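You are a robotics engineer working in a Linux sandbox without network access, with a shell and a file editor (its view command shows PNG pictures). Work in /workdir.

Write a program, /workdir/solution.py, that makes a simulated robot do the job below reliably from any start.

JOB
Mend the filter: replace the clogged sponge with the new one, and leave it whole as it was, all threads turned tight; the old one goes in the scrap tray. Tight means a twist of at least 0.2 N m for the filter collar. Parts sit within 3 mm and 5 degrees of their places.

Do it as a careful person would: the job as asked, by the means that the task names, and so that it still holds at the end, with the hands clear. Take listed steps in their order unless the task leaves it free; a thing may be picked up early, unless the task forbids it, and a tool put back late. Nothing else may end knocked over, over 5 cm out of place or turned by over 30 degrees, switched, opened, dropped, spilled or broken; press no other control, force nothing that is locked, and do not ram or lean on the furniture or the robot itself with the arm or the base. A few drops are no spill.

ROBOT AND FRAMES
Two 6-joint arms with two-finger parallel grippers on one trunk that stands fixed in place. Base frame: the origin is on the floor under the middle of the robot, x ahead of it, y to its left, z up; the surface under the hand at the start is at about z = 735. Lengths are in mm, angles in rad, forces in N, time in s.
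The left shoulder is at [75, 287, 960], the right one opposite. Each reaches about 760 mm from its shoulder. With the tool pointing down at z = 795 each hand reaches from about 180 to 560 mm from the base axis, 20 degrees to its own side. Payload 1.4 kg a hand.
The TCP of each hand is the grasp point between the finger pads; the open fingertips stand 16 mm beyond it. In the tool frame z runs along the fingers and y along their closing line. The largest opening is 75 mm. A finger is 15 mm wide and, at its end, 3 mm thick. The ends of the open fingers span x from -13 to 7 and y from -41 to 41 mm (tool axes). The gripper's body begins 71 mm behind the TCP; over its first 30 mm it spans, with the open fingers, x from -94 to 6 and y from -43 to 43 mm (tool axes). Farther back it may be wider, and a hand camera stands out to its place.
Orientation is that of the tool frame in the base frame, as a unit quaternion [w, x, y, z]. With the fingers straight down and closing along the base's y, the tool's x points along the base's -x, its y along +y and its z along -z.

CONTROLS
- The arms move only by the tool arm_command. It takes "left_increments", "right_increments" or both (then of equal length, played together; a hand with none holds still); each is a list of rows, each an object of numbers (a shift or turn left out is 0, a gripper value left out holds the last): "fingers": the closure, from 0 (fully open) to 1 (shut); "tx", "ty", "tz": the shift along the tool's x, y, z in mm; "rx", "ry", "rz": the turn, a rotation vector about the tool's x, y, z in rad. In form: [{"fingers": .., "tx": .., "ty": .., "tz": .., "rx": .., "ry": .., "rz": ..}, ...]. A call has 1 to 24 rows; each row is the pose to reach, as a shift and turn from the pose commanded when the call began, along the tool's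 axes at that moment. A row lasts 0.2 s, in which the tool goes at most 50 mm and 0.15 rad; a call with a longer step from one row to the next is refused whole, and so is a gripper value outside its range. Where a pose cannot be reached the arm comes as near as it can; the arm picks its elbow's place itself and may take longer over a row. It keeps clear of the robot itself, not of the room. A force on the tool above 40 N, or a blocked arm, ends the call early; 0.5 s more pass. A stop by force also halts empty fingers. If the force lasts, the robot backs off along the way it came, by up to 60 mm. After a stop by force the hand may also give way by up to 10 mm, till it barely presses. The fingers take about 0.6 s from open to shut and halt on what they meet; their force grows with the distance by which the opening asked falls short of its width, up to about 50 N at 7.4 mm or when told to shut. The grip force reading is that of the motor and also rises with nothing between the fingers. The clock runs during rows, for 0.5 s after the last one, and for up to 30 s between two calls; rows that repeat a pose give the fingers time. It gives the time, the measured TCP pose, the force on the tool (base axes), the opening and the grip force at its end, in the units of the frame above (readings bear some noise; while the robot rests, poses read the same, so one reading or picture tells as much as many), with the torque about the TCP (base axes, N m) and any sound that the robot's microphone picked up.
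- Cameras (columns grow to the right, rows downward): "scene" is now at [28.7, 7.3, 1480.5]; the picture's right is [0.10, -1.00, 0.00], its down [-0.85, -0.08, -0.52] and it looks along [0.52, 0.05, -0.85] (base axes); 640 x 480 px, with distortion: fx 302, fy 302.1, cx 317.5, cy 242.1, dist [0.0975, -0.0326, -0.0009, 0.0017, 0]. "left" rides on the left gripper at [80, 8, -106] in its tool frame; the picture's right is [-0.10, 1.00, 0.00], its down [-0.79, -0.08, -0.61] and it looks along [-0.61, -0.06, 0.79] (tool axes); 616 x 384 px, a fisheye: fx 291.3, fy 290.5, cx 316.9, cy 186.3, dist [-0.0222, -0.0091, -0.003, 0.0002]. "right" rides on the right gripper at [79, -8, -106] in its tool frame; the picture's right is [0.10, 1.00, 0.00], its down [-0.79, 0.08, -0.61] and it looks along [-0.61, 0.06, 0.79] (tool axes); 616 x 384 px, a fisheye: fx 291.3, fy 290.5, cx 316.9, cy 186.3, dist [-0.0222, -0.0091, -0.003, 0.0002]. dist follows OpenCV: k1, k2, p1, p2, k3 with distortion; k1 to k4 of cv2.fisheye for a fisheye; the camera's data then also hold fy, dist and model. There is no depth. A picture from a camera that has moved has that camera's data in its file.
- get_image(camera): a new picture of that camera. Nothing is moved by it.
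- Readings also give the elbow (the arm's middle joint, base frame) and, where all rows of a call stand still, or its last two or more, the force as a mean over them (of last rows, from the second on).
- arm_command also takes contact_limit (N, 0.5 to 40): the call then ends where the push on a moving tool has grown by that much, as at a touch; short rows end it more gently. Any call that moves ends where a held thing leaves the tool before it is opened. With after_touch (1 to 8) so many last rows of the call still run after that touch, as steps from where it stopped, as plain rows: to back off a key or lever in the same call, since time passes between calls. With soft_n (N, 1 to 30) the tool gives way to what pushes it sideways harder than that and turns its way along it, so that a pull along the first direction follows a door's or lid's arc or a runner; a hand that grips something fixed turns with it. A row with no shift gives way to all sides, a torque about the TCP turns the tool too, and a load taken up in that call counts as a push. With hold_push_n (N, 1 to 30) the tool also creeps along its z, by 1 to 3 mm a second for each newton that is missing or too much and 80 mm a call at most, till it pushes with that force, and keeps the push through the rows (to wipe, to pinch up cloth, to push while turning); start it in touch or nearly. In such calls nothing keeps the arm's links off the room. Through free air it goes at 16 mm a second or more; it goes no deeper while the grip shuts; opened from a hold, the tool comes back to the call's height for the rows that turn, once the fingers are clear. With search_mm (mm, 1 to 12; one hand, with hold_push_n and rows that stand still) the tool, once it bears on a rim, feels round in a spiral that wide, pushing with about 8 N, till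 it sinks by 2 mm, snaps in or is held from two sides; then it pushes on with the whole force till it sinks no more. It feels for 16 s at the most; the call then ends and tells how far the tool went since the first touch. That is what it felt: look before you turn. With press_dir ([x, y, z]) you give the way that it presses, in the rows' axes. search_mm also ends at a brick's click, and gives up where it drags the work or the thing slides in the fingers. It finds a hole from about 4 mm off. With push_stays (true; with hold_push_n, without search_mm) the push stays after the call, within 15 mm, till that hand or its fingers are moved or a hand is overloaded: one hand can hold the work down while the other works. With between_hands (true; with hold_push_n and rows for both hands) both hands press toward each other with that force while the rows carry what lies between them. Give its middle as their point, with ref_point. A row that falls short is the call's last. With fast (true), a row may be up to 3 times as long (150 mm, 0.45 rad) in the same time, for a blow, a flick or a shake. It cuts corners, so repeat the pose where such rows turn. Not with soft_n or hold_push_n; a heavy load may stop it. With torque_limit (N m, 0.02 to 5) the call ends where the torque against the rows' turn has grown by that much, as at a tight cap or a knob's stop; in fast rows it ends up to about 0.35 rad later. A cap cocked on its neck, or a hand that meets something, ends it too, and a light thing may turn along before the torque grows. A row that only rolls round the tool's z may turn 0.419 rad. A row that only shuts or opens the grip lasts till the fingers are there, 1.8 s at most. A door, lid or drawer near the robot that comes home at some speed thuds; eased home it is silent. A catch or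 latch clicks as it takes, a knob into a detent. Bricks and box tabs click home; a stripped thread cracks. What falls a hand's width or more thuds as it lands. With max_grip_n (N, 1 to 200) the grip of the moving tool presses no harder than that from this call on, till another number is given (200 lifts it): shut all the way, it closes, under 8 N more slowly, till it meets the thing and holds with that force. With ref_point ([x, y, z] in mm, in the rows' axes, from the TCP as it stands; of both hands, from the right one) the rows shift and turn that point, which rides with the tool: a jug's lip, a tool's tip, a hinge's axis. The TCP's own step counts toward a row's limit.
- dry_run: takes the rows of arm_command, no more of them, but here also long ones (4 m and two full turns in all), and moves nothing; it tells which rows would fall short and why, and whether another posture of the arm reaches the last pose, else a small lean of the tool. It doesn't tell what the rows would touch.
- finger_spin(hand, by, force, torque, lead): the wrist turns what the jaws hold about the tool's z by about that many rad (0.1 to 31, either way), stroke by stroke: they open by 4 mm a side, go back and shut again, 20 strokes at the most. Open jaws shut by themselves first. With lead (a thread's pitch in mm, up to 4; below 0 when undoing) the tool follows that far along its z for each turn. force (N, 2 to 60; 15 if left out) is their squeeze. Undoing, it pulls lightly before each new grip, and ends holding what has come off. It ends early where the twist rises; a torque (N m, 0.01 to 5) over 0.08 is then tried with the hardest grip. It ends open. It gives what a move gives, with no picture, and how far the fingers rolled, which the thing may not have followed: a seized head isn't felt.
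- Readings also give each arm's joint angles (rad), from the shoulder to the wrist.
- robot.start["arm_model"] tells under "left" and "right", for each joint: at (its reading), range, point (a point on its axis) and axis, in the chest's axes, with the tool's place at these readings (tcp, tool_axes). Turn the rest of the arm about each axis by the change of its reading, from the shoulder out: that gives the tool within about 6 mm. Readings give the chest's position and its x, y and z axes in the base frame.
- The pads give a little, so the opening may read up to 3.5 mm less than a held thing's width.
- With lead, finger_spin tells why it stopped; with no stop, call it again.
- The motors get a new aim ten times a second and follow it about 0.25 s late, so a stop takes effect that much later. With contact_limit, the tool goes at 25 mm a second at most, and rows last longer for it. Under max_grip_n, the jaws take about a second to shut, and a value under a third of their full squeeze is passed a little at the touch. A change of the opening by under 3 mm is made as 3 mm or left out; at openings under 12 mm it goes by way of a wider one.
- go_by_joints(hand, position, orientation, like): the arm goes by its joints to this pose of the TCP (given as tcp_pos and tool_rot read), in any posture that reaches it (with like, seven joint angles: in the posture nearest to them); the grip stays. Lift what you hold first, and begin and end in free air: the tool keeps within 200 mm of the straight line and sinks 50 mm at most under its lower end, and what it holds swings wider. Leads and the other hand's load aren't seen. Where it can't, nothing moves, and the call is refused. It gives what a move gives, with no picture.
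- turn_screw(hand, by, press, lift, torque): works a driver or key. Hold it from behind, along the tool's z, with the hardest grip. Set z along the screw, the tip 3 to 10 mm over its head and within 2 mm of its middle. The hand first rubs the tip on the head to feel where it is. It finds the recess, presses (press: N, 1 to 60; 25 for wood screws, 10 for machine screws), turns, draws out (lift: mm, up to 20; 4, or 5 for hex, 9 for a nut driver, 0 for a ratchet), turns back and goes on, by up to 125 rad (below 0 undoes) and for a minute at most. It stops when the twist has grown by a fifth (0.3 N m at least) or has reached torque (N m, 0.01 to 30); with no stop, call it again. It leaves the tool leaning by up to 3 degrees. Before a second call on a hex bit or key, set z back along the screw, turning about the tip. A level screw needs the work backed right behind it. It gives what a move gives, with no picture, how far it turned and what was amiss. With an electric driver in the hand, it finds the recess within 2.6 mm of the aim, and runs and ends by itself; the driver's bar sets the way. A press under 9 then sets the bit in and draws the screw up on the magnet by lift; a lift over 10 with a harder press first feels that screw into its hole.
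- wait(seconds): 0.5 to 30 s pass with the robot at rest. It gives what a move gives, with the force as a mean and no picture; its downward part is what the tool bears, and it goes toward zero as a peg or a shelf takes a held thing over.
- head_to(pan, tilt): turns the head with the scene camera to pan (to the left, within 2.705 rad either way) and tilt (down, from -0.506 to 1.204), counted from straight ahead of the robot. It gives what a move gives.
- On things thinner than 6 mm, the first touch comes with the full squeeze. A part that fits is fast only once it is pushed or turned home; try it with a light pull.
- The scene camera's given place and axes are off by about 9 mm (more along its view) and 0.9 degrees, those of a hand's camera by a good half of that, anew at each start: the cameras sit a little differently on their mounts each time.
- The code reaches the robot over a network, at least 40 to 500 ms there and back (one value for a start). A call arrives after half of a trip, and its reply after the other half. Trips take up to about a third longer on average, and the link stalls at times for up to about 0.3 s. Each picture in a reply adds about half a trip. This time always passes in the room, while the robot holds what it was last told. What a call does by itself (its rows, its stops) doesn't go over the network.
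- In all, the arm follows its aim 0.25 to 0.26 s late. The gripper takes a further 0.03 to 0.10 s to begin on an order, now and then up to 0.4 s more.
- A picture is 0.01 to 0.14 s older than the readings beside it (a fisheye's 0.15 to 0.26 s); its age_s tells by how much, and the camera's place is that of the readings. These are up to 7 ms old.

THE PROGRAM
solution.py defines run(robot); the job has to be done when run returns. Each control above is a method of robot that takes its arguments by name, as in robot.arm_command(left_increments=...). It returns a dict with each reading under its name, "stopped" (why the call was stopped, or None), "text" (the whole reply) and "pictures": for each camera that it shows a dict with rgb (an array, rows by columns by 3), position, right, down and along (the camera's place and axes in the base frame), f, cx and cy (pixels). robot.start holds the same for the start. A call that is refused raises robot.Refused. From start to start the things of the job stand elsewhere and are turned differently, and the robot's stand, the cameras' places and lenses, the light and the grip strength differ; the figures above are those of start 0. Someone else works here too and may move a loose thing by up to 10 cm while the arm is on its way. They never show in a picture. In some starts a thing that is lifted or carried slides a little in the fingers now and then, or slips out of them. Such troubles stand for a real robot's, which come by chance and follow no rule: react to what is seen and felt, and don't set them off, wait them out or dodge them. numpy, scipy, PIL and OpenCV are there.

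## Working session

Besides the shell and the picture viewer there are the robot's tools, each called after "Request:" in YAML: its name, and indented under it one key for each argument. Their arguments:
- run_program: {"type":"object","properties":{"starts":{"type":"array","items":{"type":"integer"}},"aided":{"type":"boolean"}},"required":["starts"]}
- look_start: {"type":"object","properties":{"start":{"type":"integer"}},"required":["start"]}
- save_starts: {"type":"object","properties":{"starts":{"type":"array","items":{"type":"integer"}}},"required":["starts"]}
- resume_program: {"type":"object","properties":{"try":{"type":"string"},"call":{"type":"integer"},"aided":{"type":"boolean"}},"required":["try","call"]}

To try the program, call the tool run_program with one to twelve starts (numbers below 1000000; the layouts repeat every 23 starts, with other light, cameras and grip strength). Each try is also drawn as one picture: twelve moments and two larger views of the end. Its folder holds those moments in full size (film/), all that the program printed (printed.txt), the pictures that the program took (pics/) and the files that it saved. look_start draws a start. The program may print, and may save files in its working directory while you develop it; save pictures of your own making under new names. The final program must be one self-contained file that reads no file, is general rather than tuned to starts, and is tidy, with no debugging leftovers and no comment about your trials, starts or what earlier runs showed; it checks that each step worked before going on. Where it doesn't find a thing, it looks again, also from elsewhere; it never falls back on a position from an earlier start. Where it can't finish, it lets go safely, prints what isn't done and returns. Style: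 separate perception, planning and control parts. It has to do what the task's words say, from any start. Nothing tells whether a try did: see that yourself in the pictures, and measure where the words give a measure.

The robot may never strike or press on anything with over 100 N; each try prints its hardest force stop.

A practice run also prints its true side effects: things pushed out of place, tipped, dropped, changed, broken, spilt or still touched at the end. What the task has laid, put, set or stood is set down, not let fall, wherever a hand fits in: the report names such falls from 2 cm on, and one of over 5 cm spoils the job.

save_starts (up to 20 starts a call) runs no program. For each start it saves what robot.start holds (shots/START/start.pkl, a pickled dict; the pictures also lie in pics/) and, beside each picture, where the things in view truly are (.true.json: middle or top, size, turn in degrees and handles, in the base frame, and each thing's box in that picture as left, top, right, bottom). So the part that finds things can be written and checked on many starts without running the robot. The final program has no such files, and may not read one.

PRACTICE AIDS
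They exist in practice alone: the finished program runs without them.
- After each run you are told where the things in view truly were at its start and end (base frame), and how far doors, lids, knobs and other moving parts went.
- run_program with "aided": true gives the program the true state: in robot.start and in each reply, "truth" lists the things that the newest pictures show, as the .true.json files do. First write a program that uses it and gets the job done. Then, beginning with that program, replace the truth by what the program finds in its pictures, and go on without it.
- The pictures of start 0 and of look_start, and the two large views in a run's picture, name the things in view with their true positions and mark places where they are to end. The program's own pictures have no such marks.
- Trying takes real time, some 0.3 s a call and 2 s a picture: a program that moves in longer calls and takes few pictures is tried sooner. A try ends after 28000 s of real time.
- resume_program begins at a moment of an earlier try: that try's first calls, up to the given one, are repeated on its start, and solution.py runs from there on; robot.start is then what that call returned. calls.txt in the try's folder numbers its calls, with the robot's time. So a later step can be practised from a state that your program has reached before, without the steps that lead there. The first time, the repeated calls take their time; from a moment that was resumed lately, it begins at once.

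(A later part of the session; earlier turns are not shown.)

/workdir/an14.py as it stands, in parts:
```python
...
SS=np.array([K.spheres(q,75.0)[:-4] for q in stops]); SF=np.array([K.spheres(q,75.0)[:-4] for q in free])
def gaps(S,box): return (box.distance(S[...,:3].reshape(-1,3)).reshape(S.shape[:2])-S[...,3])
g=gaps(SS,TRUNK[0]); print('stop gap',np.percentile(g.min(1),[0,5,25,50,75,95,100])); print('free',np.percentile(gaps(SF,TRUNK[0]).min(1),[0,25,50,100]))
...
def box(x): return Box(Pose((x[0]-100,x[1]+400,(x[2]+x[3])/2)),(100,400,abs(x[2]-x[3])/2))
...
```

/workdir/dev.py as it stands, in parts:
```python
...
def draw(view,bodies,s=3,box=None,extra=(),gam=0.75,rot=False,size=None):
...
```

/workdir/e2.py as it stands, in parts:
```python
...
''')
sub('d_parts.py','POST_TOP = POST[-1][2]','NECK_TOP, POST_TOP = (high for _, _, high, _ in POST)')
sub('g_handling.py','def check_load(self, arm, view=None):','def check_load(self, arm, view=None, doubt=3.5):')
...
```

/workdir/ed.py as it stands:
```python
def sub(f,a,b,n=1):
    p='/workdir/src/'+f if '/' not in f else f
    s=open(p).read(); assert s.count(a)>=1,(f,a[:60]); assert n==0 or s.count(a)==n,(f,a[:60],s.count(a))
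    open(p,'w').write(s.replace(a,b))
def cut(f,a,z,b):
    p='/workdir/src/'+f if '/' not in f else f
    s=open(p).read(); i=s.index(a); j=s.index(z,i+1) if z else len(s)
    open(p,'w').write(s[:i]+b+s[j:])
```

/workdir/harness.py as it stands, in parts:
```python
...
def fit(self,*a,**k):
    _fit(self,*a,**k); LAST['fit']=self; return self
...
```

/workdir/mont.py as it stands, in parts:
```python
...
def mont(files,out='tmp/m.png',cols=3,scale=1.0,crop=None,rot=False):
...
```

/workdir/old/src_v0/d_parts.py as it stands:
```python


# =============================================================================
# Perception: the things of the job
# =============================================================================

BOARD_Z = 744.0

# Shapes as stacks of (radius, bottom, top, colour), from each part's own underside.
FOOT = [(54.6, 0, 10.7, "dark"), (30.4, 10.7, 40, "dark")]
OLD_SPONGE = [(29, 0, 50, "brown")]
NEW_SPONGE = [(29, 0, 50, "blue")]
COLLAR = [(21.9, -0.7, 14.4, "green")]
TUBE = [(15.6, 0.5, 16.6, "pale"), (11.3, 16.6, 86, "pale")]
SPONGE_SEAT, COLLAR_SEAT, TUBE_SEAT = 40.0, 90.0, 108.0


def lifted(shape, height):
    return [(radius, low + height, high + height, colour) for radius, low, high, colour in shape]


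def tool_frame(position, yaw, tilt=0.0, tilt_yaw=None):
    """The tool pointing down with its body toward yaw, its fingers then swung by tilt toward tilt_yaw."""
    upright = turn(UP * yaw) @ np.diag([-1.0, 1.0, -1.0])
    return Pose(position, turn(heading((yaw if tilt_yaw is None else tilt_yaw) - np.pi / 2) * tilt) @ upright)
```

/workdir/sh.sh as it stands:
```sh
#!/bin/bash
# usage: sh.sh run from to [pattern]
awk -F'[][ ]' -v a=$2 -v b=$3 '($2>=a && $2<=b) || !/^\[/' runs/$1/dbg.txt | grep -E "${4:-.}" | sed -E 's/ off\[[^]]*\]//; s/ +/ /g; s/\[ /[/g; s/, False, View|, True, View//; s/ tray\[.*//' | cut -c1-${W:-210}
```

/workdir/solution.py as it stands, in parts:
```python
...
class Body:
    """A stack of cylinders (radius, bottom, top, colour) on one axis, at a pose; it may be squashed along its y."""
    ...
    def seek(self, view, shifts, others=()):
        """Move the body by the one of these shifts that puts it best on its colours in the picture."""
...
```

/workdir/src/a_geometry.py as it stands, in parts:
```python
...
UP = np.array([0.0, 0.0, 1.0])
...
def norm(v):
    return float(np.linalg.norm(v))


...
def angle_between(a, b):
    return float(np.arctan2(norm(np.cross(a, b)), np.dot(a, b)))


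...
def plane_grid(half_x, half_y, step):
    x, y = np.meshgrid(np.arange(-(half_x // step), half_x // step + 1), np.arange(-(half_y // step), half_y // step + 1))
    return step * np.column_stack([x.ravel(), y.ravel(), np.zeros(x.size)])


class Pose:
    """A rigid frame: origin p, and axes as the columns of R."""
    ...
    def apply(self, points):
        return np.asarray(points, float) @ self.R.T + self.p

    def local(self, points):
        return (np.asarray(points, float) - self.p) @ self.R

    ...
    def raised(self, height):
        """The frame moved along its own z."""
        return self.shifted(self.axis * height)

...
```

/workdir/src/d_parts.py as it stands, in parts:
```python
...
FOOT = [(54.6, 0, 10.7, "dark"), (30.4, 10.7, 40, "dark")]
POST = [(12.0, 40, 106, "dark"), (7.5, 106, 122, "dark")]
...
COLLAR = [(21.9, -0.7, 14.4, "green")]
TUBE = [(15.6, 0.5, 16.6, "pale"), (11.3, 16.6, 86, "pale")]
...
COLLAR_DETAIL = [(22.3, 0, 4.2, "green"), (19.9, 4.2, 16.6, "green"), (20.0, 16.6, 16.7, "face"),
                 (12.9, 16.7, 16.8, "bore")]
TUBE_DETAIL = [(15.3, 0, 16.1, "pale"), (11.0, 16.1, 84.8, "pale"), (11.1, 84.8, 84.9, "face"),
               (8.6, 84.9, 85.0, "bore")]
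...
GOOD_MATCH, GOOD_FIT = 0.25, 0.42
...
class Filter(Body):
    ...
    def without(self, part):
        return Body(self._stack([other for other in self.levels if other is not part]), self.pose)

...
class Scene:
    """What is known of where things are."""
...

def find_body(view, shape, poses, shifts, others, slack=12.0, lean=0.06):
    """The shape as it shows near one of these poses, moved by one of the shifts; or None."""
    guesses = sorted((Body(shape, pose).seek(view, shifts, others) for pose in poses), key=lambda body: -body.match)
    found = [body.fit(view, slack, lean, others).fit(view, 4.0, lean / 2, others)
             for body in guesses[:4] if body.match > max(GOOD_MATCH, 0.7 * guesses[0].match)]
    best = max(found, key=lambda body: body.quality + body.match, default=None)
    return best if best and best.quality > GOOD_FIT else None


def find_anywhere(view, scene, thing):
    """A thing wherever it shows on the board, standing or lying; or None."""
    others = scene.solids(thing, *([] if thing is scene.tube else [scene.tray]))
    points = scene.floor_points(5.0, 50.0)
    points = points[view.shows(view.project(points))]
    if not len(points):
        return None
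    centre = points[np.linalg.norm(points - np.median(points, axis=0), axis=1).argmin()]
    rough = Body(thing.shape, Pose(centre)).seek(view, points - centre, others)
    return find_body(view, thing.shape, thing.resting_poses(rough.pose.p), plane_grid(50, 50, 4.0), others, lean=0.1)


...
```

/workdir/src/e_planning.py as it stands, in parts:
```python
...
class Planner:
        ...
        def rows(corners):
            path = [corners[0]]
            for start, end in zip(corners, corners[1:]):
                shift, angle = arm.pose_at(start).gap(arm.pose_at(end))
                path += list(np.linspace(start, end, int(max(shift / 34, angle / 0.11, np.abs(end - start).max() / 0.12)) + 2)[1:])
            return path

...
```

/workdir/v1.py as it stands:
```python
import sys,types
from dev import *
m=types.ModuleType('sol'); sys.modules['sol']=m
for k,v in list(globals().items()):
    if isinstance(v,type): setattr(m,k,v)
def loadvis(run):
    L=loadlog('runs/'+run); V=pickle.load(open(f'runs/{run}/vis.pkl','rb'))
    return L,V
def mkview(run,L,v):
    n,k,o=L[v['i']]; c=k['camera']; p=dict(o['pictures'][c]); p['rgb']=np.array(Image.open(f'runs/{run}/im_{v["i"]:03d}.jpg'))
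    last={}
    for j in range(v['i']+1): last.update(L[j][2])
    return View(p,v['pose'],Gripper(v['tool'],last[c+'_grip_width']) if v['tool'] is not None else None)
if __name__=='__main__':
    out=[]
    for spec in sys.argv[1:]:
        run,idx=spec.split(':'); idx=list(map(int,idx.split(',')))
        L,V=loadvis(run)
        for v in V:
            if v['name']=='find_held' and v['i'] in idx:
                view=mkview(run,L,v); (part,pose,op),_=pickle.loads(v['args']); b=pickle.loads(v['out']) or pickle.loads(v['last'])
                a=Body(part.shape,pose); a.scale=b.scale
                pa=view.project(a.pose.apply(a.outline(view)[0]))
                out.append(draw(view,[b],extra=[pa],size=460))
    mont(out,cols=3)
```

```bash
cd /workdir; cat >> an14.py <<'EOF'
def rob(x):
    m=np.r_[0,x[4:8]][G]; a=(gaps(SS,box(x))-m).min(1)-x[8]; b=(gaps(SF,box(x))-m).min(1)-x[8]
    return np.log1p((a/4)**2).sum()+np.log1p((np.maximum(-b,0)/4)**2).sum()
for x0 in ([150,-420,860,600,0,0,0,0,10],[140,-400,880,600,0,0,0,0,25],[140,-400,860,600,0,0,0,0,30]):
    r=minimize(rob,x0,method='Nelder-Mead',options=dict(maxiter=1500,initial_simplex=np.vstack([x0,x0+8*np.eye(9)]))); x=r.x
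    a=(gaps(SS,box(x))-np.r_[0,x[4:8]][G]); print(x,r.fun/len(SS),np.percentile(a.min(1)-x[8],[0,5,25,50,75,95,100]),np.percentile((gaps(SF,box(x))-np.r_[0,x[4:8]][G]).min(1)-x[8],[0,5,25]))
for i in np.argsort(-a.min(1))[:14]: print(round(a[i].min()-x[8]),a[i].argmin(),SS[i,a[i].argmin()].round(),g[i].min().round(),g[i].argmin(),SS[i,g[i].argmin()].round(),stops[i])
EOF
./py an14.py | tail -17
```

```text
[ 153.86 -423.98  855.19  627.62    1.06   15.05  -13.43  -23.34    8.47] 0.5490308428302395 [-16.9   -4.41  -1.8    0.11   1.95  12.99  74.09] [-13.51  -0.52   4.88]
[ 153.86 -423.98  855.19  629.52   -2.66   24.38  -13.43   -0.77    8.47] 0.5490308428303802 [-16.9   -4.41  -1.8    0.11   1.95  12.99  74.09] [-13.51  -0.52   4.62]
[ 153.86 -423.98  855.19  634.07    1.43   18.79  -13.43   -9.71    8.47] 0.5490308428302182 [-16.9   -4.41  -1.8    0.11   1.95  12.99  74.09] [-13.51  -0.52   4.88]
74 7 [ 236. -199.  893.    8.] 4.0 68 [ 136. -269.  947.   22.] [ 0.31 -0.37  2.56  0.59  1.59  0.06]
58 0 [  98. -490.  879.    4.] 35.0 68 [  57. -377.  978.   22.] [-1.58 -0.36  2.46  0.78  1.57 -0.02]
55 19 [  58. -486.  883.    4.] 27.0 68 [ 114. -370.  970.   22.] [-1.34 -0.44  2.5   0.74  1.7   0.35]
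38 0 [ 190. -446.  883.    4.] 37.0 68 [  97. -367.  980.   22.] [-1.05 -0.38  2.46  0.78  1.57 -0.02]
36 23 [ 184. -456.  881.    6.] -26.0 68 [ 139. -327.  917.   22.] [-0.61 -0.59  2.73  0.41  1.75  0.27]
21 19 [ 144. -405.  888.    4.] -9.0 23 [ 139. -399.  908.    6.] [-0.51 -0.71  2.6   0.91  1.85  0.66]
19 0 [ 146. -444.  880.    4.] 26.0 10 [ 151. -436.  931.   11.] [-1.25 -0.38  2.47  0.85  1.53 -0.19]
19 0 [ 126. -411.  887.    4.] -17.0 6 [ 129. -391.  908.    6.] [-0.59 -0.5   2.52  1.12  1.57 -1.9 ]
19 0 [ 171. -161.  881.    4.] 10.0 10 [ 161. -160.  932.   11.] [ 0.68 -0.37  2.46  0.83  1.54 -0.15]
17 19 [  87. -387.  885.    4.] -21.0 23 [  84. -386.  906.    6.] [-1.27 -0.49  2.52  1.08  1.61  0.81]
16 19 [  40. -452.  825.    4.] 9.0 68 [  90. -377.  952.   22.] [-1.51 -0.06  2.49  0.73  1.57  0.19]
14 19 [  95. -383.  882.    4.] -25.0 21 [  94. -382.  891.    5.] [-1.02 -0.6   2.56  1.06  1.7   0.85]
14 1 [  94. -393.  881.    4.] -17.0 0 [  89. -389.  883.    4.] [-1.22 -0.21  2.42  1.12  1.67 -0.47]
13 19 [ 163. -343.  879.    4.] 16.0 19 [ 163. -343.  879.    4.] [-0.18 -0.14  2.38  1.11  1.53  0.17]
```

```bash
cd /workdir; ./py - <<'EOF'
from ed import *
cut('d_parts.py','def find_body','def find_anywhere','''def find_body(view, shape, poses, shifts, others, slack=12.0, lean=0.06, detail=None):
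    """The shape as it shows near one of these poses, moved by one of the shifts; or None."""
    guesses = sorted((Body(shape, pose).seek(view, shifts, others) for pose in poses), key=lambda body: -body.match)
    found = [body for body in guesses[:4] if body.match > max(GOOD_MATCH, 0.7 * guesses[0].match)]
    for body in found:
        body.shape = detail or shape
        body.fit(view, slack, lean, others).fit(view, 4.0, lean / 2, others)
    best = max(found, key=lambda body: body.quality + body.match, default=None)
    return best if best and best.quality > GOOD_FIT else None


''')
EOF
cat > t_loose.py <<'EOF'
from v1 import *
name=sys.argv[1]; sh,det={'c':(COLLAR,COLLAR_DETAIL),'t':(TUBE,TUBE_DETAIL)}[name]; rows=[]; bad=[]
for f in sorted(glob.glob('runs/02[01]*/vis.pkl')+glob.glob('runs/019*/vis.pkl')):
    run=f.split('/')[1]; L,V=loadvis(run)
    for v in V:
        if v['name']!='find_body' or v['tool'] is None: continue
        a,k=pickle.loads(v['args'])
        if a[0][0][3]!=sh[0][3] or len(a[1])>1 or not a[1][0].standing: continue
        view=mkview(run,L,v); r=[norm(view.pose.p-a[1][0].p)]
        for d in (None,det):
            b=find_body(view,*a,**k,detail=d)
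            r+=[b.quality,b.pose.p[2]-744,np.degrees(angle_between(UP,b.pose.axis))] if b else [0,np.nan,np.nan]
        rows.append(r)
        if b is None or abs(r[5])>4 or r[6]>4: bad.append(draw(view,[b or Body(det,a[1][0])],size=230)); print(run,v['i'],np.array(r))
A=np.array(rows)
for lo,hi in ((0,190),(190,280),(280,999)):
    m=(A[:,0]>lo)&(A[:,0]<hi); print(lo,m.sum(),'mean',np.nanmean(A[m],0),'sd',np.nanstd(A[m],0)[[2,5]],'minq',A[m][:,[1,4]].min(0))
if bad: mont(bad[:18],out=f'tmp/{name}.png',cols=6)
EOF
(./py t_loose.py c > tmp/c.txt 2>&1 &  ./py t_loose.py t > tmp/l.txt 2>&1; wait); cat tmp/c.txt tmp/l.txt; grep -c pop runs/02[01]*/dbg.txt | tr '\n' ' '
```

```text
021_start46 127 [187.8    0.74   2.79   1.85   0.58 -12.59   6.95]
021_start46 224 [164.35   0.71   1.02   1.51   0.6  -10.4    6.94]
021_start48 130 [194.3    0.76   3.29   2.68   0.57 -11.39   7.29]
021_start48 203 [173.4    0.71   2.86   3.79   0.56  -8.5    6.91]
021_start53 176 [315.78   0.84  -6.97   1.04   0.83  -4.98   0.39]
021_start60 120 [186.56   0.72   4.58   2.51   0.57 -12.23   7.62]
021_start66 133 [193.84   0.76   1.52   1.54   0.6  -14.71   7.56]
021_start66 197 [168.47   0.61  -8.55   9.71   0.61 -11.19   7.87]
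021_start66 206 [149.68   0.59 -10.98   8.22   0.81  -4.54   1.81]
0 32 mean [161.     0.69  -0.3    2.61   0.78  -1.74   2.01] sd [3.73 4.41] minq [0.59 0.56]
190 5 mean [198.83   0.77   0.47   1.17   0.73  -5.24   3.86] sd [2.1 6.6] minq [0.76 0.57]
280 9 mean [315.37   0.84  -2.76   0.74   0.83  -0.84   0.76] sd [2.23 2.37] minq [0.83 0.82]
021_start46 343 [344.07   0.76  -4.68   4.73   0.75  -2.14   4.4 ]
021_start53 302 [237.65   0.73   3.16   5.72   0.75   4.16   0.97]
021_start57 381 [342.78   0.75  -3.73   5.42   0.73  -1.19   4.96]
021_start57 487 [168.88   0.      nan    nan   0.      nan    nan]
021_start57 487 [168.88   0.      nan    nan   0.      nan    nan]
021_start60 291 [346.39   0.73  -8.54   4.36   0.74  -3.9    4.84]
021_start64 331 [347.9    0.84  -1.79   1.54   0.81   4.22   0.4 ]
0 10 mean [182.42   0.58  -3.48   2.41   0.6    1.69   0.51] sd [4.21 0.92] minq [0. 0.]
190 25 mean [225.33   0.76  -1.88   2.52   0.76   1.17   1.19] sd [2.31 1.88] minq [0.61 0.69]
280 7 mean [344.96   0.76  -4.61   3.39   0.76  -0.49   2.44] sd [2.51 2.71] minq [0.69 0.73]
runs/020_start0/dbg.txt:0 runs/021_start46/dbg.txt:1 runs/021_start47/dbg.txt:0 runs/021_start48/dbg.txt:1 runs/021_start51/dbg.txt:1 runs/021_start52/dbg.txt:0 runs/021_start53/dbg.txt:1 runs/021_start57/dbg.txt:1 runs/021_start60/dbg.txt:1 runs/021_start64/dbg.txt:1 runs/021_start66/dbg.txt:1 
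```

```bash
cd /workdir; ./py - <<'EOF'
from ed import *
cut('d_parts.py','def find_body','def find_anywhere','''def find_body(view, shape, poses, shifts, others, slack=12.0, lean=0.06, detail=None):
    """The shape as it shows near one of these poses, moved by one of the shifts; or None."""
    guesses = sorted((Body(shape, pose).seek(view, shifts, others) for pose in poses), key=lambda body: -body.match)
    found = []
    for body in [body for body in guesses[:4] if body.match > max(GOOD_MATCH, 0.7 * guesses[0].match)]:
        rough = body.pose
        body.fit(view, slack, lean, others).fit(view, 4.0, lean / 2, others)
        refined = [Body(detail, start).fit(view, 2.5, lean / 2, others).fit(view, 4.0, lean, others)
                   for start in ((rough, body.pose) if detail else ())]
        found += [(fitted.quality + body.match, fitted) for fitted in refined or [body]]
    best = max(found, key=lambda option: option[0], default=(0, None))[1]
    return best if best and best.quality > GOOD_FIT else None


''')
EOF
(./py t_loose.py c > tmp/c.txt 2>&1 &  ./py t_loose.py t > tmp/l.txt 2>&1; wait); cat tmp/c.txt tmp/l.txt
```

```text
021_start53 176 [315.78   0.84  -6.97   1.04   0.83  -4.05   0.63]
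021_start60 120 [186.56   0.72   4.58   2.51   0.84   4.72   0.65]
021_start66 206 [149.68   0.59 -10.98   8.22   0.81  -4.55   1.81]
0 32 mean [161.     0.69  -0.3    2.61   0.82   0.32   0.89] sd [3.73 2.12] minq [0.59 0.79]
190 5 mean [198.83   0.77   0.47   1.17   0.83   1.43   0.85] sd [2.1  1.87] minq [0.76 0.82]
280 9 mean [315.37   0.84  -2.76   0.74   0.84  -0.47   0.87] sd [2.23 2.05] minq [0.83 0.83]
021_start48 321 [344.99   0.75  -6.09   1.31   0.77  -4.36   1.25]
021_start57 487 [168.88   0.      nan    nan   0.      nan    nan]
021_start57 487 [168.88   0.      nan    nan   0.      nan    nan]
021_start60 291 [346.39   0.73  -8.54   4.36   0.74  -6.18   4.49]
021_start64 318 [183.33   0.7   -9.63   4.8    0.65  -5.69   5.2 ]
0 10 mean [182.42   0.58  -3.48   2.41   0.59   0.75   1.2 ] sd [4.21 2.59] minq [0. 0.]
190 25 mean [225.33   0.76  -1.88   2.52   0.76   1.13   1.09] sd [2.31 1.8 ] minq [0.61 0.68]
280 7 mean [344.96   0.76  -4.61   3.39   0.78  -1.42   1.32] sd [2.51 2.72] minq [0.69 0.73]
```

```bash
cd /workdir; cat > t_level.py <<'EOF'
from v1 import *
TN={'collar':'filter collar'}; MID={'collar':8,'lift tube':42.5}
def lv(view,scene,part,low,high,detail):
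    rest = scene.filter.without(part)
    body = Body(part.shape, rest.pose).seek(view, np.arange(low, high + 0.1)[:, None] * rest.pose.axis)
    if detail: body.shape=part.detail
    body.fit(view, 2.0, 0.01, [Body(FOOT+POST if detail else FOOT, rest.pose)])
    place = rest.pose.local(body.pose.p)
    # the height at which the line of sight through it passes the axis
    eye=rest.pose.local(view.pose.p); mid=place+UP*8; d=mid-eye; t=-np.dot(eye[:2],d[:2])/np.dot(d[:2],d[:2])
    return place[2],(eye+t*d)[2]-8,norm(place[:2]),body.quality
P={p.name:p for p in Scene().parts}; rows={}
for f in sorted(glob.glob('runs/021*/vis.pkl'))[int(sys.argv[1])::2]:
    run=f.split('/')[1]; L,V=loadvis(run)
    for v in V:
        if v['name']!='find_level': continue
        (scene,part,low,high),k=pickle.loads(v['args']); part.detail=P[part.name].detail
        T={t['name']:t for t in v['truth']}
        if TN.get(part.name,part.name) not in T: continue
        true=T[TN.get(part.name,part.name)]['centre'][2]-744-MID.get(part.name,25)
        view=mkview(run,L,v)
        rows.setdefault(part.name,[]).append([true,*(np.array(lv(view,scene,part,low,high,0))-(true,true,0,0)),*(np.array(lv(view,scene,part,low,high,1))-(true,true,0,0))])
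for n,A in rows.items():
    A=np.array(A); print(n,len(A)); print(' mean',A.mean(0)); print(' sd  ',A.std(0)); print(' min ',A.min(0)); print(' max ',A.max(0))
EOF
(./py t_level.py 0 > tmp/c.txt 2>&1 &  ./py t_level.py 1 > tmp/l.txt 2>&1; wait); cat tmp/c.txt tmp/l.txt
```

```text
collar 53
 mean [93.49  1.37  0.81  1.17  0.63  1.23  0.74  1.04  0.8 ]
 sd   [2.83 1.25 1.35 0.49 0.03 1.12 1.39 0.42 0.01]
 min  [90.   -0.09 -1.13  0.36  0.58 -0.18 -1.3   0.11  0.77]
 max  [99.    5.95  5.05  2.17  0.74  5.73  4.83  1.89  0.82]
clogged sponge 1
 mean [40.    0.33 -0.61  0.56  0.78  0.25 -0.61  0.52  0.82]
 sd   [0. 0. 0. 0. 0. 0. 0. 0. 0.]
 min  [40.    0.33 -0.61  0.56  0.78  0.25 -0.61  0.52  0.82]
 max  [40.    0.33 -0.61  0.56  0.78  0.25 -0.61  0.52  0.82]
new sponge 4
 mean [40.    1.1   1.09  0.69  0.8   1.09  1.07  0.68  0.88]
 sd   [0.   0.41 0.56 0.29 0.03 0.41 0.57 0.29 0.01]
 min  [40.    0.55  0.16  0.25  0.77  0.53  0.15  0.24  0.87]
 max  [40.    1.69  1.67  1.07  0.84  1.67  1.67  1.06  0.89]
lift tube 3
 mean [108.5   -0.13   0.05   0.5    0.81   1.9    0.05   1.02   0.81]
 sd   [0.   0.35 0.1  0.13 0.03 0.21 0.04 0.06 0.02]
 min  [108.5   -0.53  -0.06   0.31   0.77   1.7    0.01   0.94   0.78]
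 max  [108.5    0.32   0.19   0.6    0.85   2.18   0.1    1.09   0.83]
collar 41
 mean [93.83  1.16  0.39  1.31  0.65  1.04  0.29  1.07  0.78]
 sd   [2.9  0.65 0.92 0.49 0.06 0.44 0.86 0.37 0.02]
 min  [90.   -0.16 -1.07  0.31  0.53  0.17 -1.03  0.36  0.74]
 max  [99.    2.42  2.38  2.15  0.77  2.1   2.36  1.88  0.81]
new sponge 3
 mean [40.    0.75  0.93  0.16  0.82  0.74  0.93  0.16  0.88]
 sd   [0.   0.19 0.09 0.12 0.   0.18 0.09 0.12 0.  ]
 min  [40.    0.49  0.84  0.04  0.82  0.48  0.84  0.04  0.88]
 max  [40.    0.91  1.06  0.32  0.82  0.9   1.05  0.32  0.88]
lift tube 1
 mean [108.5    0.79   0.27   0.25   0.76   2.3    0.23   1.     0.74]
 sd   [0. 0. 0. 0. 0. 0. 0. 0. 0.]
 min  [108.5    0.79   0.27   0.25   0.76   2.3    0.23   1.     0.74]
 max  [108.5    0.79   0.27   0.25   0.76   2.3    0.23   1.     0.74]
```

```bash
cd /workdir; for r in 46 48 52 57 64; do grep -h "level collar" runs/021_start$r/dbg.txt | sed -E 's/.*\[([0-9]+) [0-9]+s\] +level collar ([0-9.]+).*collar\[[-0-9]+,[-0-9]+,([0-9]+)\].*/\1 \2 \3/' | awk -v r=$r '{e=$2-($3-752); if (e>2.5||e<-1) print r,$0,e}'; done; sed -n '/^def /,$p' mock.py | head -150
```

```text
46 262 99.80 849 2.8
48 256 98.57 848 2.57
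48 268 97.98 846 3.98
57 272 99.82 849 2.82
57 286 99.40 848 3.4
57 300 99.25 846 5.25
57 314 98.00 844 6
64 233 99.67 849 2.67
64 245 99.51 848 3.51
64 257 97.53 846 3.53
def twin(shape):
    if shape[0][3]=='dark': return W.filter
    return next(p for p in W.parts if p.shape[0][3]==shape[0][3])
def truepose(b): return b.pose if b is W.filter else W.pose_of(b)
class View:
    def __init__(self,p,pose=None,gripper=None): self.pose=pose or Pose(p['position']); self.gripper=gripper
def find_board(v): return W.board
def find_tray(v,sc,pts): return W.tray.pose.raised(-11),1.0
def calibrate_mount(n,s): return n,1.0
def seen(shape):
    b=Body(shape,truepose(twin(shape))); b.quality=b.match=0.8; b.seen_height=10; return b
def find_body(v,shape,poses,shifts,others,*a,**k):
    b=seen(shape); return b if norm(b.middle-poses[0].apply(UP*b.height/2))<np.abs(shifts).max()*1.3+8 else None
def find_anywhere(v,sc,thing): return None if twin(thing.shape) in W.filter.levels else seen(thing.shape)
def find_level(v,sc,part,lo,hi):
    h=W.filter.levels.get(twin(part.shape)); return h if h is not None and lo-2<h<hi+2 else None
def find_held(v,part,pose,w): return seen(part.shape)
Handler.still_holds=lambda s,a,v=None: R.held[a.name] is not None
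def _mfit(self,*a,**k):
    b=seen(self.shape); self.pose,self.quality=b.pose,0.8; return self
Body.fit=_mfit
DEAD_BAND=DEAD_BAND*0.05
PLAN=[0]; _st=Arm.straining
PUSH={}
def straining(self,f,q):
    if not PLAN[0]: PUSH[self.name]=f[2]
    return _st(self,f,q)*(1 if PLAN[0] else 0)
Arm.straining=straining
_tug=Planner.tug
def tug(self,*a):
    PLAN[0]=1
    try: return _tug(self,*a)
    finally: PLAN[0]=0
Planner.tug=tug
class Robot:
    class Refused(Exception): pass
    def __init__(self):
        self.start=st; chest=Pose(st["chest position"], np.array(st["chest axes"]).T); self.t=0; self.tz=0; self.worst=(99,None); self.drops=[o[5:] for o in opts if o.startswith('drop:')]
        self.K={h:Kinematics(st['arm_model'][h],chest) for h in ('left','right')}; self.q={h:K.home.copy() for h,K in self.K.items()}
        self.w={h:75.0 for h in self.K}; self.held={h:None for h in self.K}; self.minq3=9; self.cmd={h:K.forward(self.q[h]) for h,K in self.K.items()}
    def reply(self,text='',stopped=None):
        o={'time':self.t,'text':text,'stopped':stopped,'pictures':{}}
        for h,K in self.K.items():
            t=K.forward(self.q[h]); x,y,z,w=Rotation.from_matrix(t.R).as_quat(); q=np.zeros(7); q[K.used]=self.q[h]
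            o.update({h+'_tcp_pos':t.p,h+'_tool_rot':[w,x,y,z],h+'_joint angles':q,h+'_grip_width':self.w[h],h+'_wrist_force':[0,0,0],h+'_ft_torque':[0,0,self.tz],h+'_grasp_force':0})
        return o
    def get_image(self,camera): self.t+=0.3; return {**self.reply(),'pictures':{camera:st['pictures'][camera]}}
    def wait(self,seconds): self.t+=seconds; return self.reply()
    def head_to(self,**k): return self.reply()
    def arm_command(self,**k):
        text=''; stopped=None; self.tz=0; both='left_increments' in k and 'right_increments' in k
        for h,K in self.K.items():
            rows=k.get(h+'_increments')
            if not rows: continue
            assert len(rows)<=24
            o=self.cmd[h]; last=o; lastp=K.forward(self.q[h]); o2='left' if h=='right' else 'right'
            for i,r in enumerate(rows):
                p=o*Pose([r['tx'],r['ty'],r['tz']],turn([r['rx'],r['ry'],r['rz']])); d,a=last.gap(p); assert d<=50 and a<=0.15,(d,a)
                last=self.cmd[h]=p
                held=self.held[h]
                if held and held[0] not in W.filter.levels and held[0] is not W.filter:
                    pp=p*held[1]; part=held[0]; on=norm(level(pp.p-W.filter.pose.p))<5
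                    floor=744+((99 if part is W.collar else 120 if part is W.tube else 40) if on else 4 if W.tray.distance(pp.p[None]*(1,1,0)+UP*750)[0]<0 else 0)
                    if pp.axis[2]>0.9 and pp.p[2]<floor:
                        p=p.shifted(UP*(floor-pp.p[2]))
                        if on and part is W.collar: W.filter.add(part,floor-744)
                q,miss=K.inverse(p,self.q[h]); q=np.clip(q,*K.limits.T); miss=K.forward(q).gap(p)[0]
                self.q[h]=q; self.minq3=min(self.minq3,q[2])
                if held and not both and (held[0] is W.filter or W.filter.levels.get(held[0],200)<{W.tube:109,W.collar:98}.get(held[0],0)):
                    fp=(p*held[1]).p-UP*W.filter.levels.get(held[0],0); W.filter.pose=Pose(level(fp)+UP*(fp[2] if fp[2]>750 else 744))
                if held and held[0] is not W.filter:
                    part=held[0]
                    if part is W.collar and part in W.filter.levels:
                        lv=W.filter.levels[part]; dy=rotvec(p.R@lastp.R.T)[2]
                        if lv>=99 and (p*held[1]).p[2]>744+103: W.filter.remove(part)
                        else: W.filter.add(part,float(np.clip(lv+dy*3/6.283,90,99)))
                        if lv<=90 and dy<-0.01: self.tz=0.4
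                    elif part in W.filter.levels and part is not W.tube and (p*held[1]).p[2]>744+45: W.filter.remove(part)
                    if part not in W.filter.levels: part.pose=p*held[1]
                    if part not in W.filter.levels and self.drops and self.drops[0] in part.name and norm(level(part.pose.p-W.filter.pose.p))>100 and part.pose.p[2]>790:
                        self.drops.pop(0); part.pose=part.resting_poses(part.pose.p)[rng.integers(1,9)]; self.held[h]=None; self.w[h]=0.; stopped='the held thing left the tool'; break
                lastp=p
                sp=K.spheres(q,self.w[h]); near=[b for b in [W.filter]+list(W.parts) if truepose(b) is not None and b.shape and Body(b.shape,truepose(b)).distance(p.p[None])[0]<14]
                for name,g in [(getattr(b,'name',type(b).__name__+str(b.half) if isinstance(b,Box) else ''),(b.distance(sp[:,:3])-sp[:,3]).min()) for b in W.solids(*near,*([held[0]] if held else []))]+[('arm',sphere_gaps(sp,self.K[o2].spheres(self.q[o2],self.w[o2])).min())]:
                    if g<self.worst[0] and self.t>1: self.worst=(round(g),name,h,len(LOG))
                if miss>2: text+=f'approached as far as the arm can: row {i+1} (miss {miss:.0f} q {q})'; break
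            self.t+=0.2*len(rows)/(2 if both else 1)+0.7
            f=rows[-1].get('fingers'); t=K.forward(self.q[h])
            if f is not None and not stopped:
                w=75*(1-f)
                if (w<1 or (k.get('max_grip_n',200)<20)) and not self.held[h]:
                    for b in W.parts[::-1]:
                        pp=W.pose_of(b); l=pp.local(t.p)
                        if norm(l[:2])<9 and 0<l[2]<b.height+9 and self.w[h]>b.grip_width: w=b.grip_width; self.held[h]=(b,t.inverse()*pp); break
                    l=W.filter.pose.local(t.p)
                    if not self.held[h] and norm(l[:2])<9 and 100<l[2]<120: self.held[h]=(W.filter,t.inverse()*W.filter.pose); W.filter.grip_width=21.
                    if self.held[h]: w=self.held[h][0].grip_width
                elif self.held[h] and w<=self.w[h]: w=self.w[h]
                elif self.held[h] and w>self.w[h]:
                    b=self.held[h][0]; self.held[h]=None
                    if b not in W.filter.levels and b is not W.filter:
                        if norm(level(b.pose.p-W.filter.pose.p))<5: W.filter.add(b,b.seat)
                        elif b.pose.axis[2]>0.5: b.pose=Pose(level(b.pose.p)+UP*744)
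                        elif b.pose.axis[2]<-0.5: b.pose=Pose(level(b.middle)+UP*744)
                self.w[h]=w
            if self.held[h] and self.held[h][0] is W.tube and (both if W.tube in W.filter.levels else PUSH.get(h,0)<-19):
                self.q[h]=K.inverse(t.shifted(UP*(45 if both else 852-W.tube.pose.p[2])),self.q[h])[0]; text+='heard: pop' if both else 'heard: click'
                if both: W.filter.remove(W.tube); W.tube.pose=K.forward(self.q[h])*self.held[h][1]
                else: W.filter.add(W.tube,108.); self.cmd[h]=self.cmd[h]
        PUSH.clear()
        if stopped: self.cmd={h:K.forward(self.q[h]) for h,K in self.K.items()}
        return self.reply(text,stopped)
exec(open('/workdir/harness.py').read()); SAVE[0]=False
os.chdir('/workdir/tmp'); t0=time.time(); R=Robot(); run(R)
txt=open(os.environ['DBGFILE']).read()
print(s,'sim %.0fs cpu %.0fs'%(R.t,time.time()-t0),'calls',len(LOG),'troubles',txt.count('recover()'),'worst',R.worst,'q3 %.2f'%R.minq3,{p.name:h for p,h in W.filter.levels.items()},'tray',W.tray.pose.local(W.old_sponge.pose.p)[:2] if W.old_sponge.pose else None)
```

```bash
cd /workdir; cat > v2.py <<'EOF'
from v1 import *
out=[]
for spec in sys.argv[1:]:
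    run,idx=spec.split(':'); idx=list(map(int,idx.split(','))); L,V=loadvis(run)
    for v in V:
        if v['name']=='find_level' and v['i'] in idx:
            view=mkview(run,L,v); (scene,part,lo,hi),_=pickle.loads(v['args']); b=pickle.loads(v['last'])
            out.append(draw(view,[b,scene.filter.without(part)],size=460))
mont(out,cols=3)
EOF
./py v2.py 021_start57:300,314,328; W=200 ./sh.sh 021_start57 286 330 'level|sight' | tail -8
```

```text
[286 582s] = sight(left, filter, 15.00) ok Body([457.2 63.1 742.3]/[-0.8 -2. ] m0.85 q0.64) -> [456. 61.5 742.5] sh[17. 9.6] foot[450,55,805]y26t0
[286 582s] level collar 99.40 m0.83 q0.60 [-0.9 -1.4 99.4] foot[450,55,805]y26t0 collar[450,55,848]y9t0
[300 614s] = sight(left, filter, 15.00) ok Body([457.2 65.7 740.1]/[-0.8 -2.3] m0.87 q0.60) -> [455.9 63.4 740.4] sh[17. 9.6] foot[450,55,805]y26t0
[300 614s] level collar 99.25 m0.80 q0.60 [-0.8 -1.6 99.3] foot[450,55,805]y26t0 collar[450,55,846]y169t0
[314 645s] = sight(left, filter, 15.00) ok Body([457.6 64.8 740.3]/[-0.7 -2.5] m0.85 q0.56) -> [456.3 61.9 740.7] sh[17. 9.6] foot[450,55,805]y26t0
[314 645s] level collar 98.00 m0.81 q0.60 [-1.4 -0.6 98. ] foot[450,55,805]y26t0 collar[450,55,844]y-30t0
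```

View /workdir/tmp/m.png

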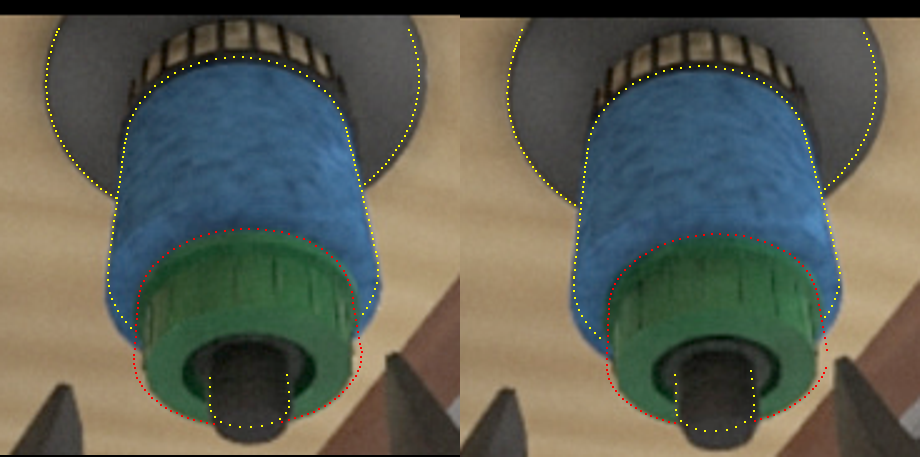

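```bash
cd /workdir; cat > t_level.py <<'EOF'
from v1 import *
TN={'collar':'filter collar'}; MID={'collar':8,'lift tube':42.5}
def lv(view,scene,part,low,high,detail):
    rest = scene.filter.without(part)
    occ=[Body(part.shape,rest.pose.raised(scene.filter.levels.get(part,part.seat)))]
    b=find_body(view,rest.shape,[rest.pose],plane_grid(15,15,3.0),occ,12.0)
    if b is None: return (np.nan,)*4
    rest.pose=Pose(b.pose.apply(UP * b.seen_height) - UP * b.seen_height) if detail<2 else b.pose
    body = Body(part.shape, rest.pose).seek(view, np.arange(low, high + 0.1)[:, None] * rest.pose.axis)
    if detail==1: body.shape=part.detail
    body.fit(view, 2.0, 0.01, [Body(FOOT+POST, rest.pose)])
    place = rest.pose.local(body.pose.p)
    return place[2],b.pose.p[2]-744,norm(place[:2]),b.quality
P={p.name:p for p in Scene().parts}; rows={}
for f in sorted(glob.glob('runs/021*/vis.pkl'))[int(sys.argv[1])::2]:
    run=f.split('/')[1]; L,V=loadvis(run)
    for v in V:
        if v['name']!='find_level': continue
        (scene,part,low,high),k=pickle.loads(v['args']); part.detail=P[part.name].detail
        T={t['name']:t for t in v['truth']}
        if TN.get(part.name,part.name) not in T: continue
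        true=T[TN.get(part.name,part.name)]['centre'][2]-744-MID.get(part.name,25)
        view=mkview(run,L,v)
        rows.setdefault(part.name,[]).append([true,*np.concatenate([np.array(lv(view,scene,part,low,high,d))-(true,0,0,0) for d in (0,1,2)])])
for n,A in rows.items():
    A=np.array(A); print(n,len(A)); print(' mean',A.mean(0)); print(' sd  ',A.std(0)); print(' min ',A.min(0)); print(' max ',A.max(0))
EOF
(./py t_level.py 0 > tmp/c.txt 2>&1 &  ./py t_level.py 1 > tmp/l.txt 2>&1; wait); cat tmp/c.txt tmp/l.txt | grep -v -A4 XXXX | grep -A4 -E 'collar|tube|new'
```

```text
collar 53
 mean [93.49  0.7   0.25  1.1   0.83  0.62  0.25  1.01  0.83  0.7   0.25  1.41  0.83]
 sd   [2.83 0.66 0.53 0.48 0.01 0.47 0.53 0.43 0.01 0.68 0.53 0.59 0.01]
 min  [90.   -0.77 -0.95  0.2   0.8  -0.13 -0.95  0.21  0.8  -0.99 -0.95  0.29  0.8 ]
 max  [99.    2.52  2.22  2.25  0.87  1.73  2.22  2.01  0.87  2.53  2.22  2.92  0.87]
--
new sponge 4
 mean [40.    0.6   0.84  1.26  0.76  0.6   0.84  1.26  0.76  0.61  0.84  1.14  0.76]
 sd   [0.   0.58 0.76 0.4  0.07 0.58 0.76 0.4  0.07 0.66 0.76 0.32 0.07]
 min  [40.    0.2  -0.37  0.75  0.65  0.2  -0.37  0.75  0.65  0.07 -0.37  0.71  0.65]
 max  [40.    1.59  1.63  1.78  0.84  1.59  1.63  1.78  0.84  1.72  1.63  1.57  0.84]
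lift tube 3
 mean [108.5   -0.5    0.79   0.88   0.82   1.54   0.79   1.16   0.82  -0.1    0.79   0.94   0.82]
 sd   [0.   0.48 0.34 0.34 0.02 0.37 0.34 0.16 0.02 0.46 0.34 0.51 0.02]
 min  [108.5   -0.97   0.49   0.41   0.8    1.18   0.49   0.94   0.8   -0.75   0.49   0.22   0.8 ]
 max  [108.5    0.17   1.26   1.15   0.84   2.04   1.26   1.32   0.84   0.29   1.26   1.4    0.84]
collar 41
 mean [93.83  0.84  0.19  1.35  0.82  0.78  0.19  1.15  0.82  0.77  0.19  1.67  0.82]
 sd   [2.9  0.68 0.25 0.55 0.01 0.49 0.25 0.42 0.01 0.79 0.25 0.93 0.01]
 min  [90.   -0.45 -0.49  0.32  0.78 -0.43 -0.49  0.41  0.78 -0.97 -0.49  0.2   0.78]
 max  [99.    2.11  0.79  2.51  0.85  1.63  0.79  1.94  0.85  2.44  0.79  3.8   0.85]
new sponge 3
 mean [40.    0.56  1.25  0.61  0.81  0.56  1.25  0.61  0.81  0.59  1.25  0.59  0.81]
 sd   [0.   0.24 0.34 0.39 0.01 0.24 0.34 0.39 0.01 0.26 0.34 0.42 0.01]
 min  [40.    0.29  0.83  0.2   0.8   0.29  0.83  0.2   0.8   0.29  0.83  0.14  0.8 ]
 max  [40.    0.87  1.67  1.12  0.83  0.87  1.67  1.12  0.83  0.93  1.67  1.14  0.83]
lift tube 1
 mean [108.5    0.54  -0.1    0.17   0.83   2.13  -0.1    0.9    0.83   0.62  -0.1    0.57   0.83]
 sd   [0. 0. 0. 0. 0. 0. 0. 0. 0. 0. 0. 0. 0.]
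 min  [108.5    0.54  -0.1    0.17   0.83   2.13  -0.1    0.9    0.83   0.62  -0.1    0.57   0.83]
 max  [108.5    0.54  -0.1    0.17   0.83   2.13  -0.1    0.9    0.83   0.62  -0.1    0.57   0.83]
```

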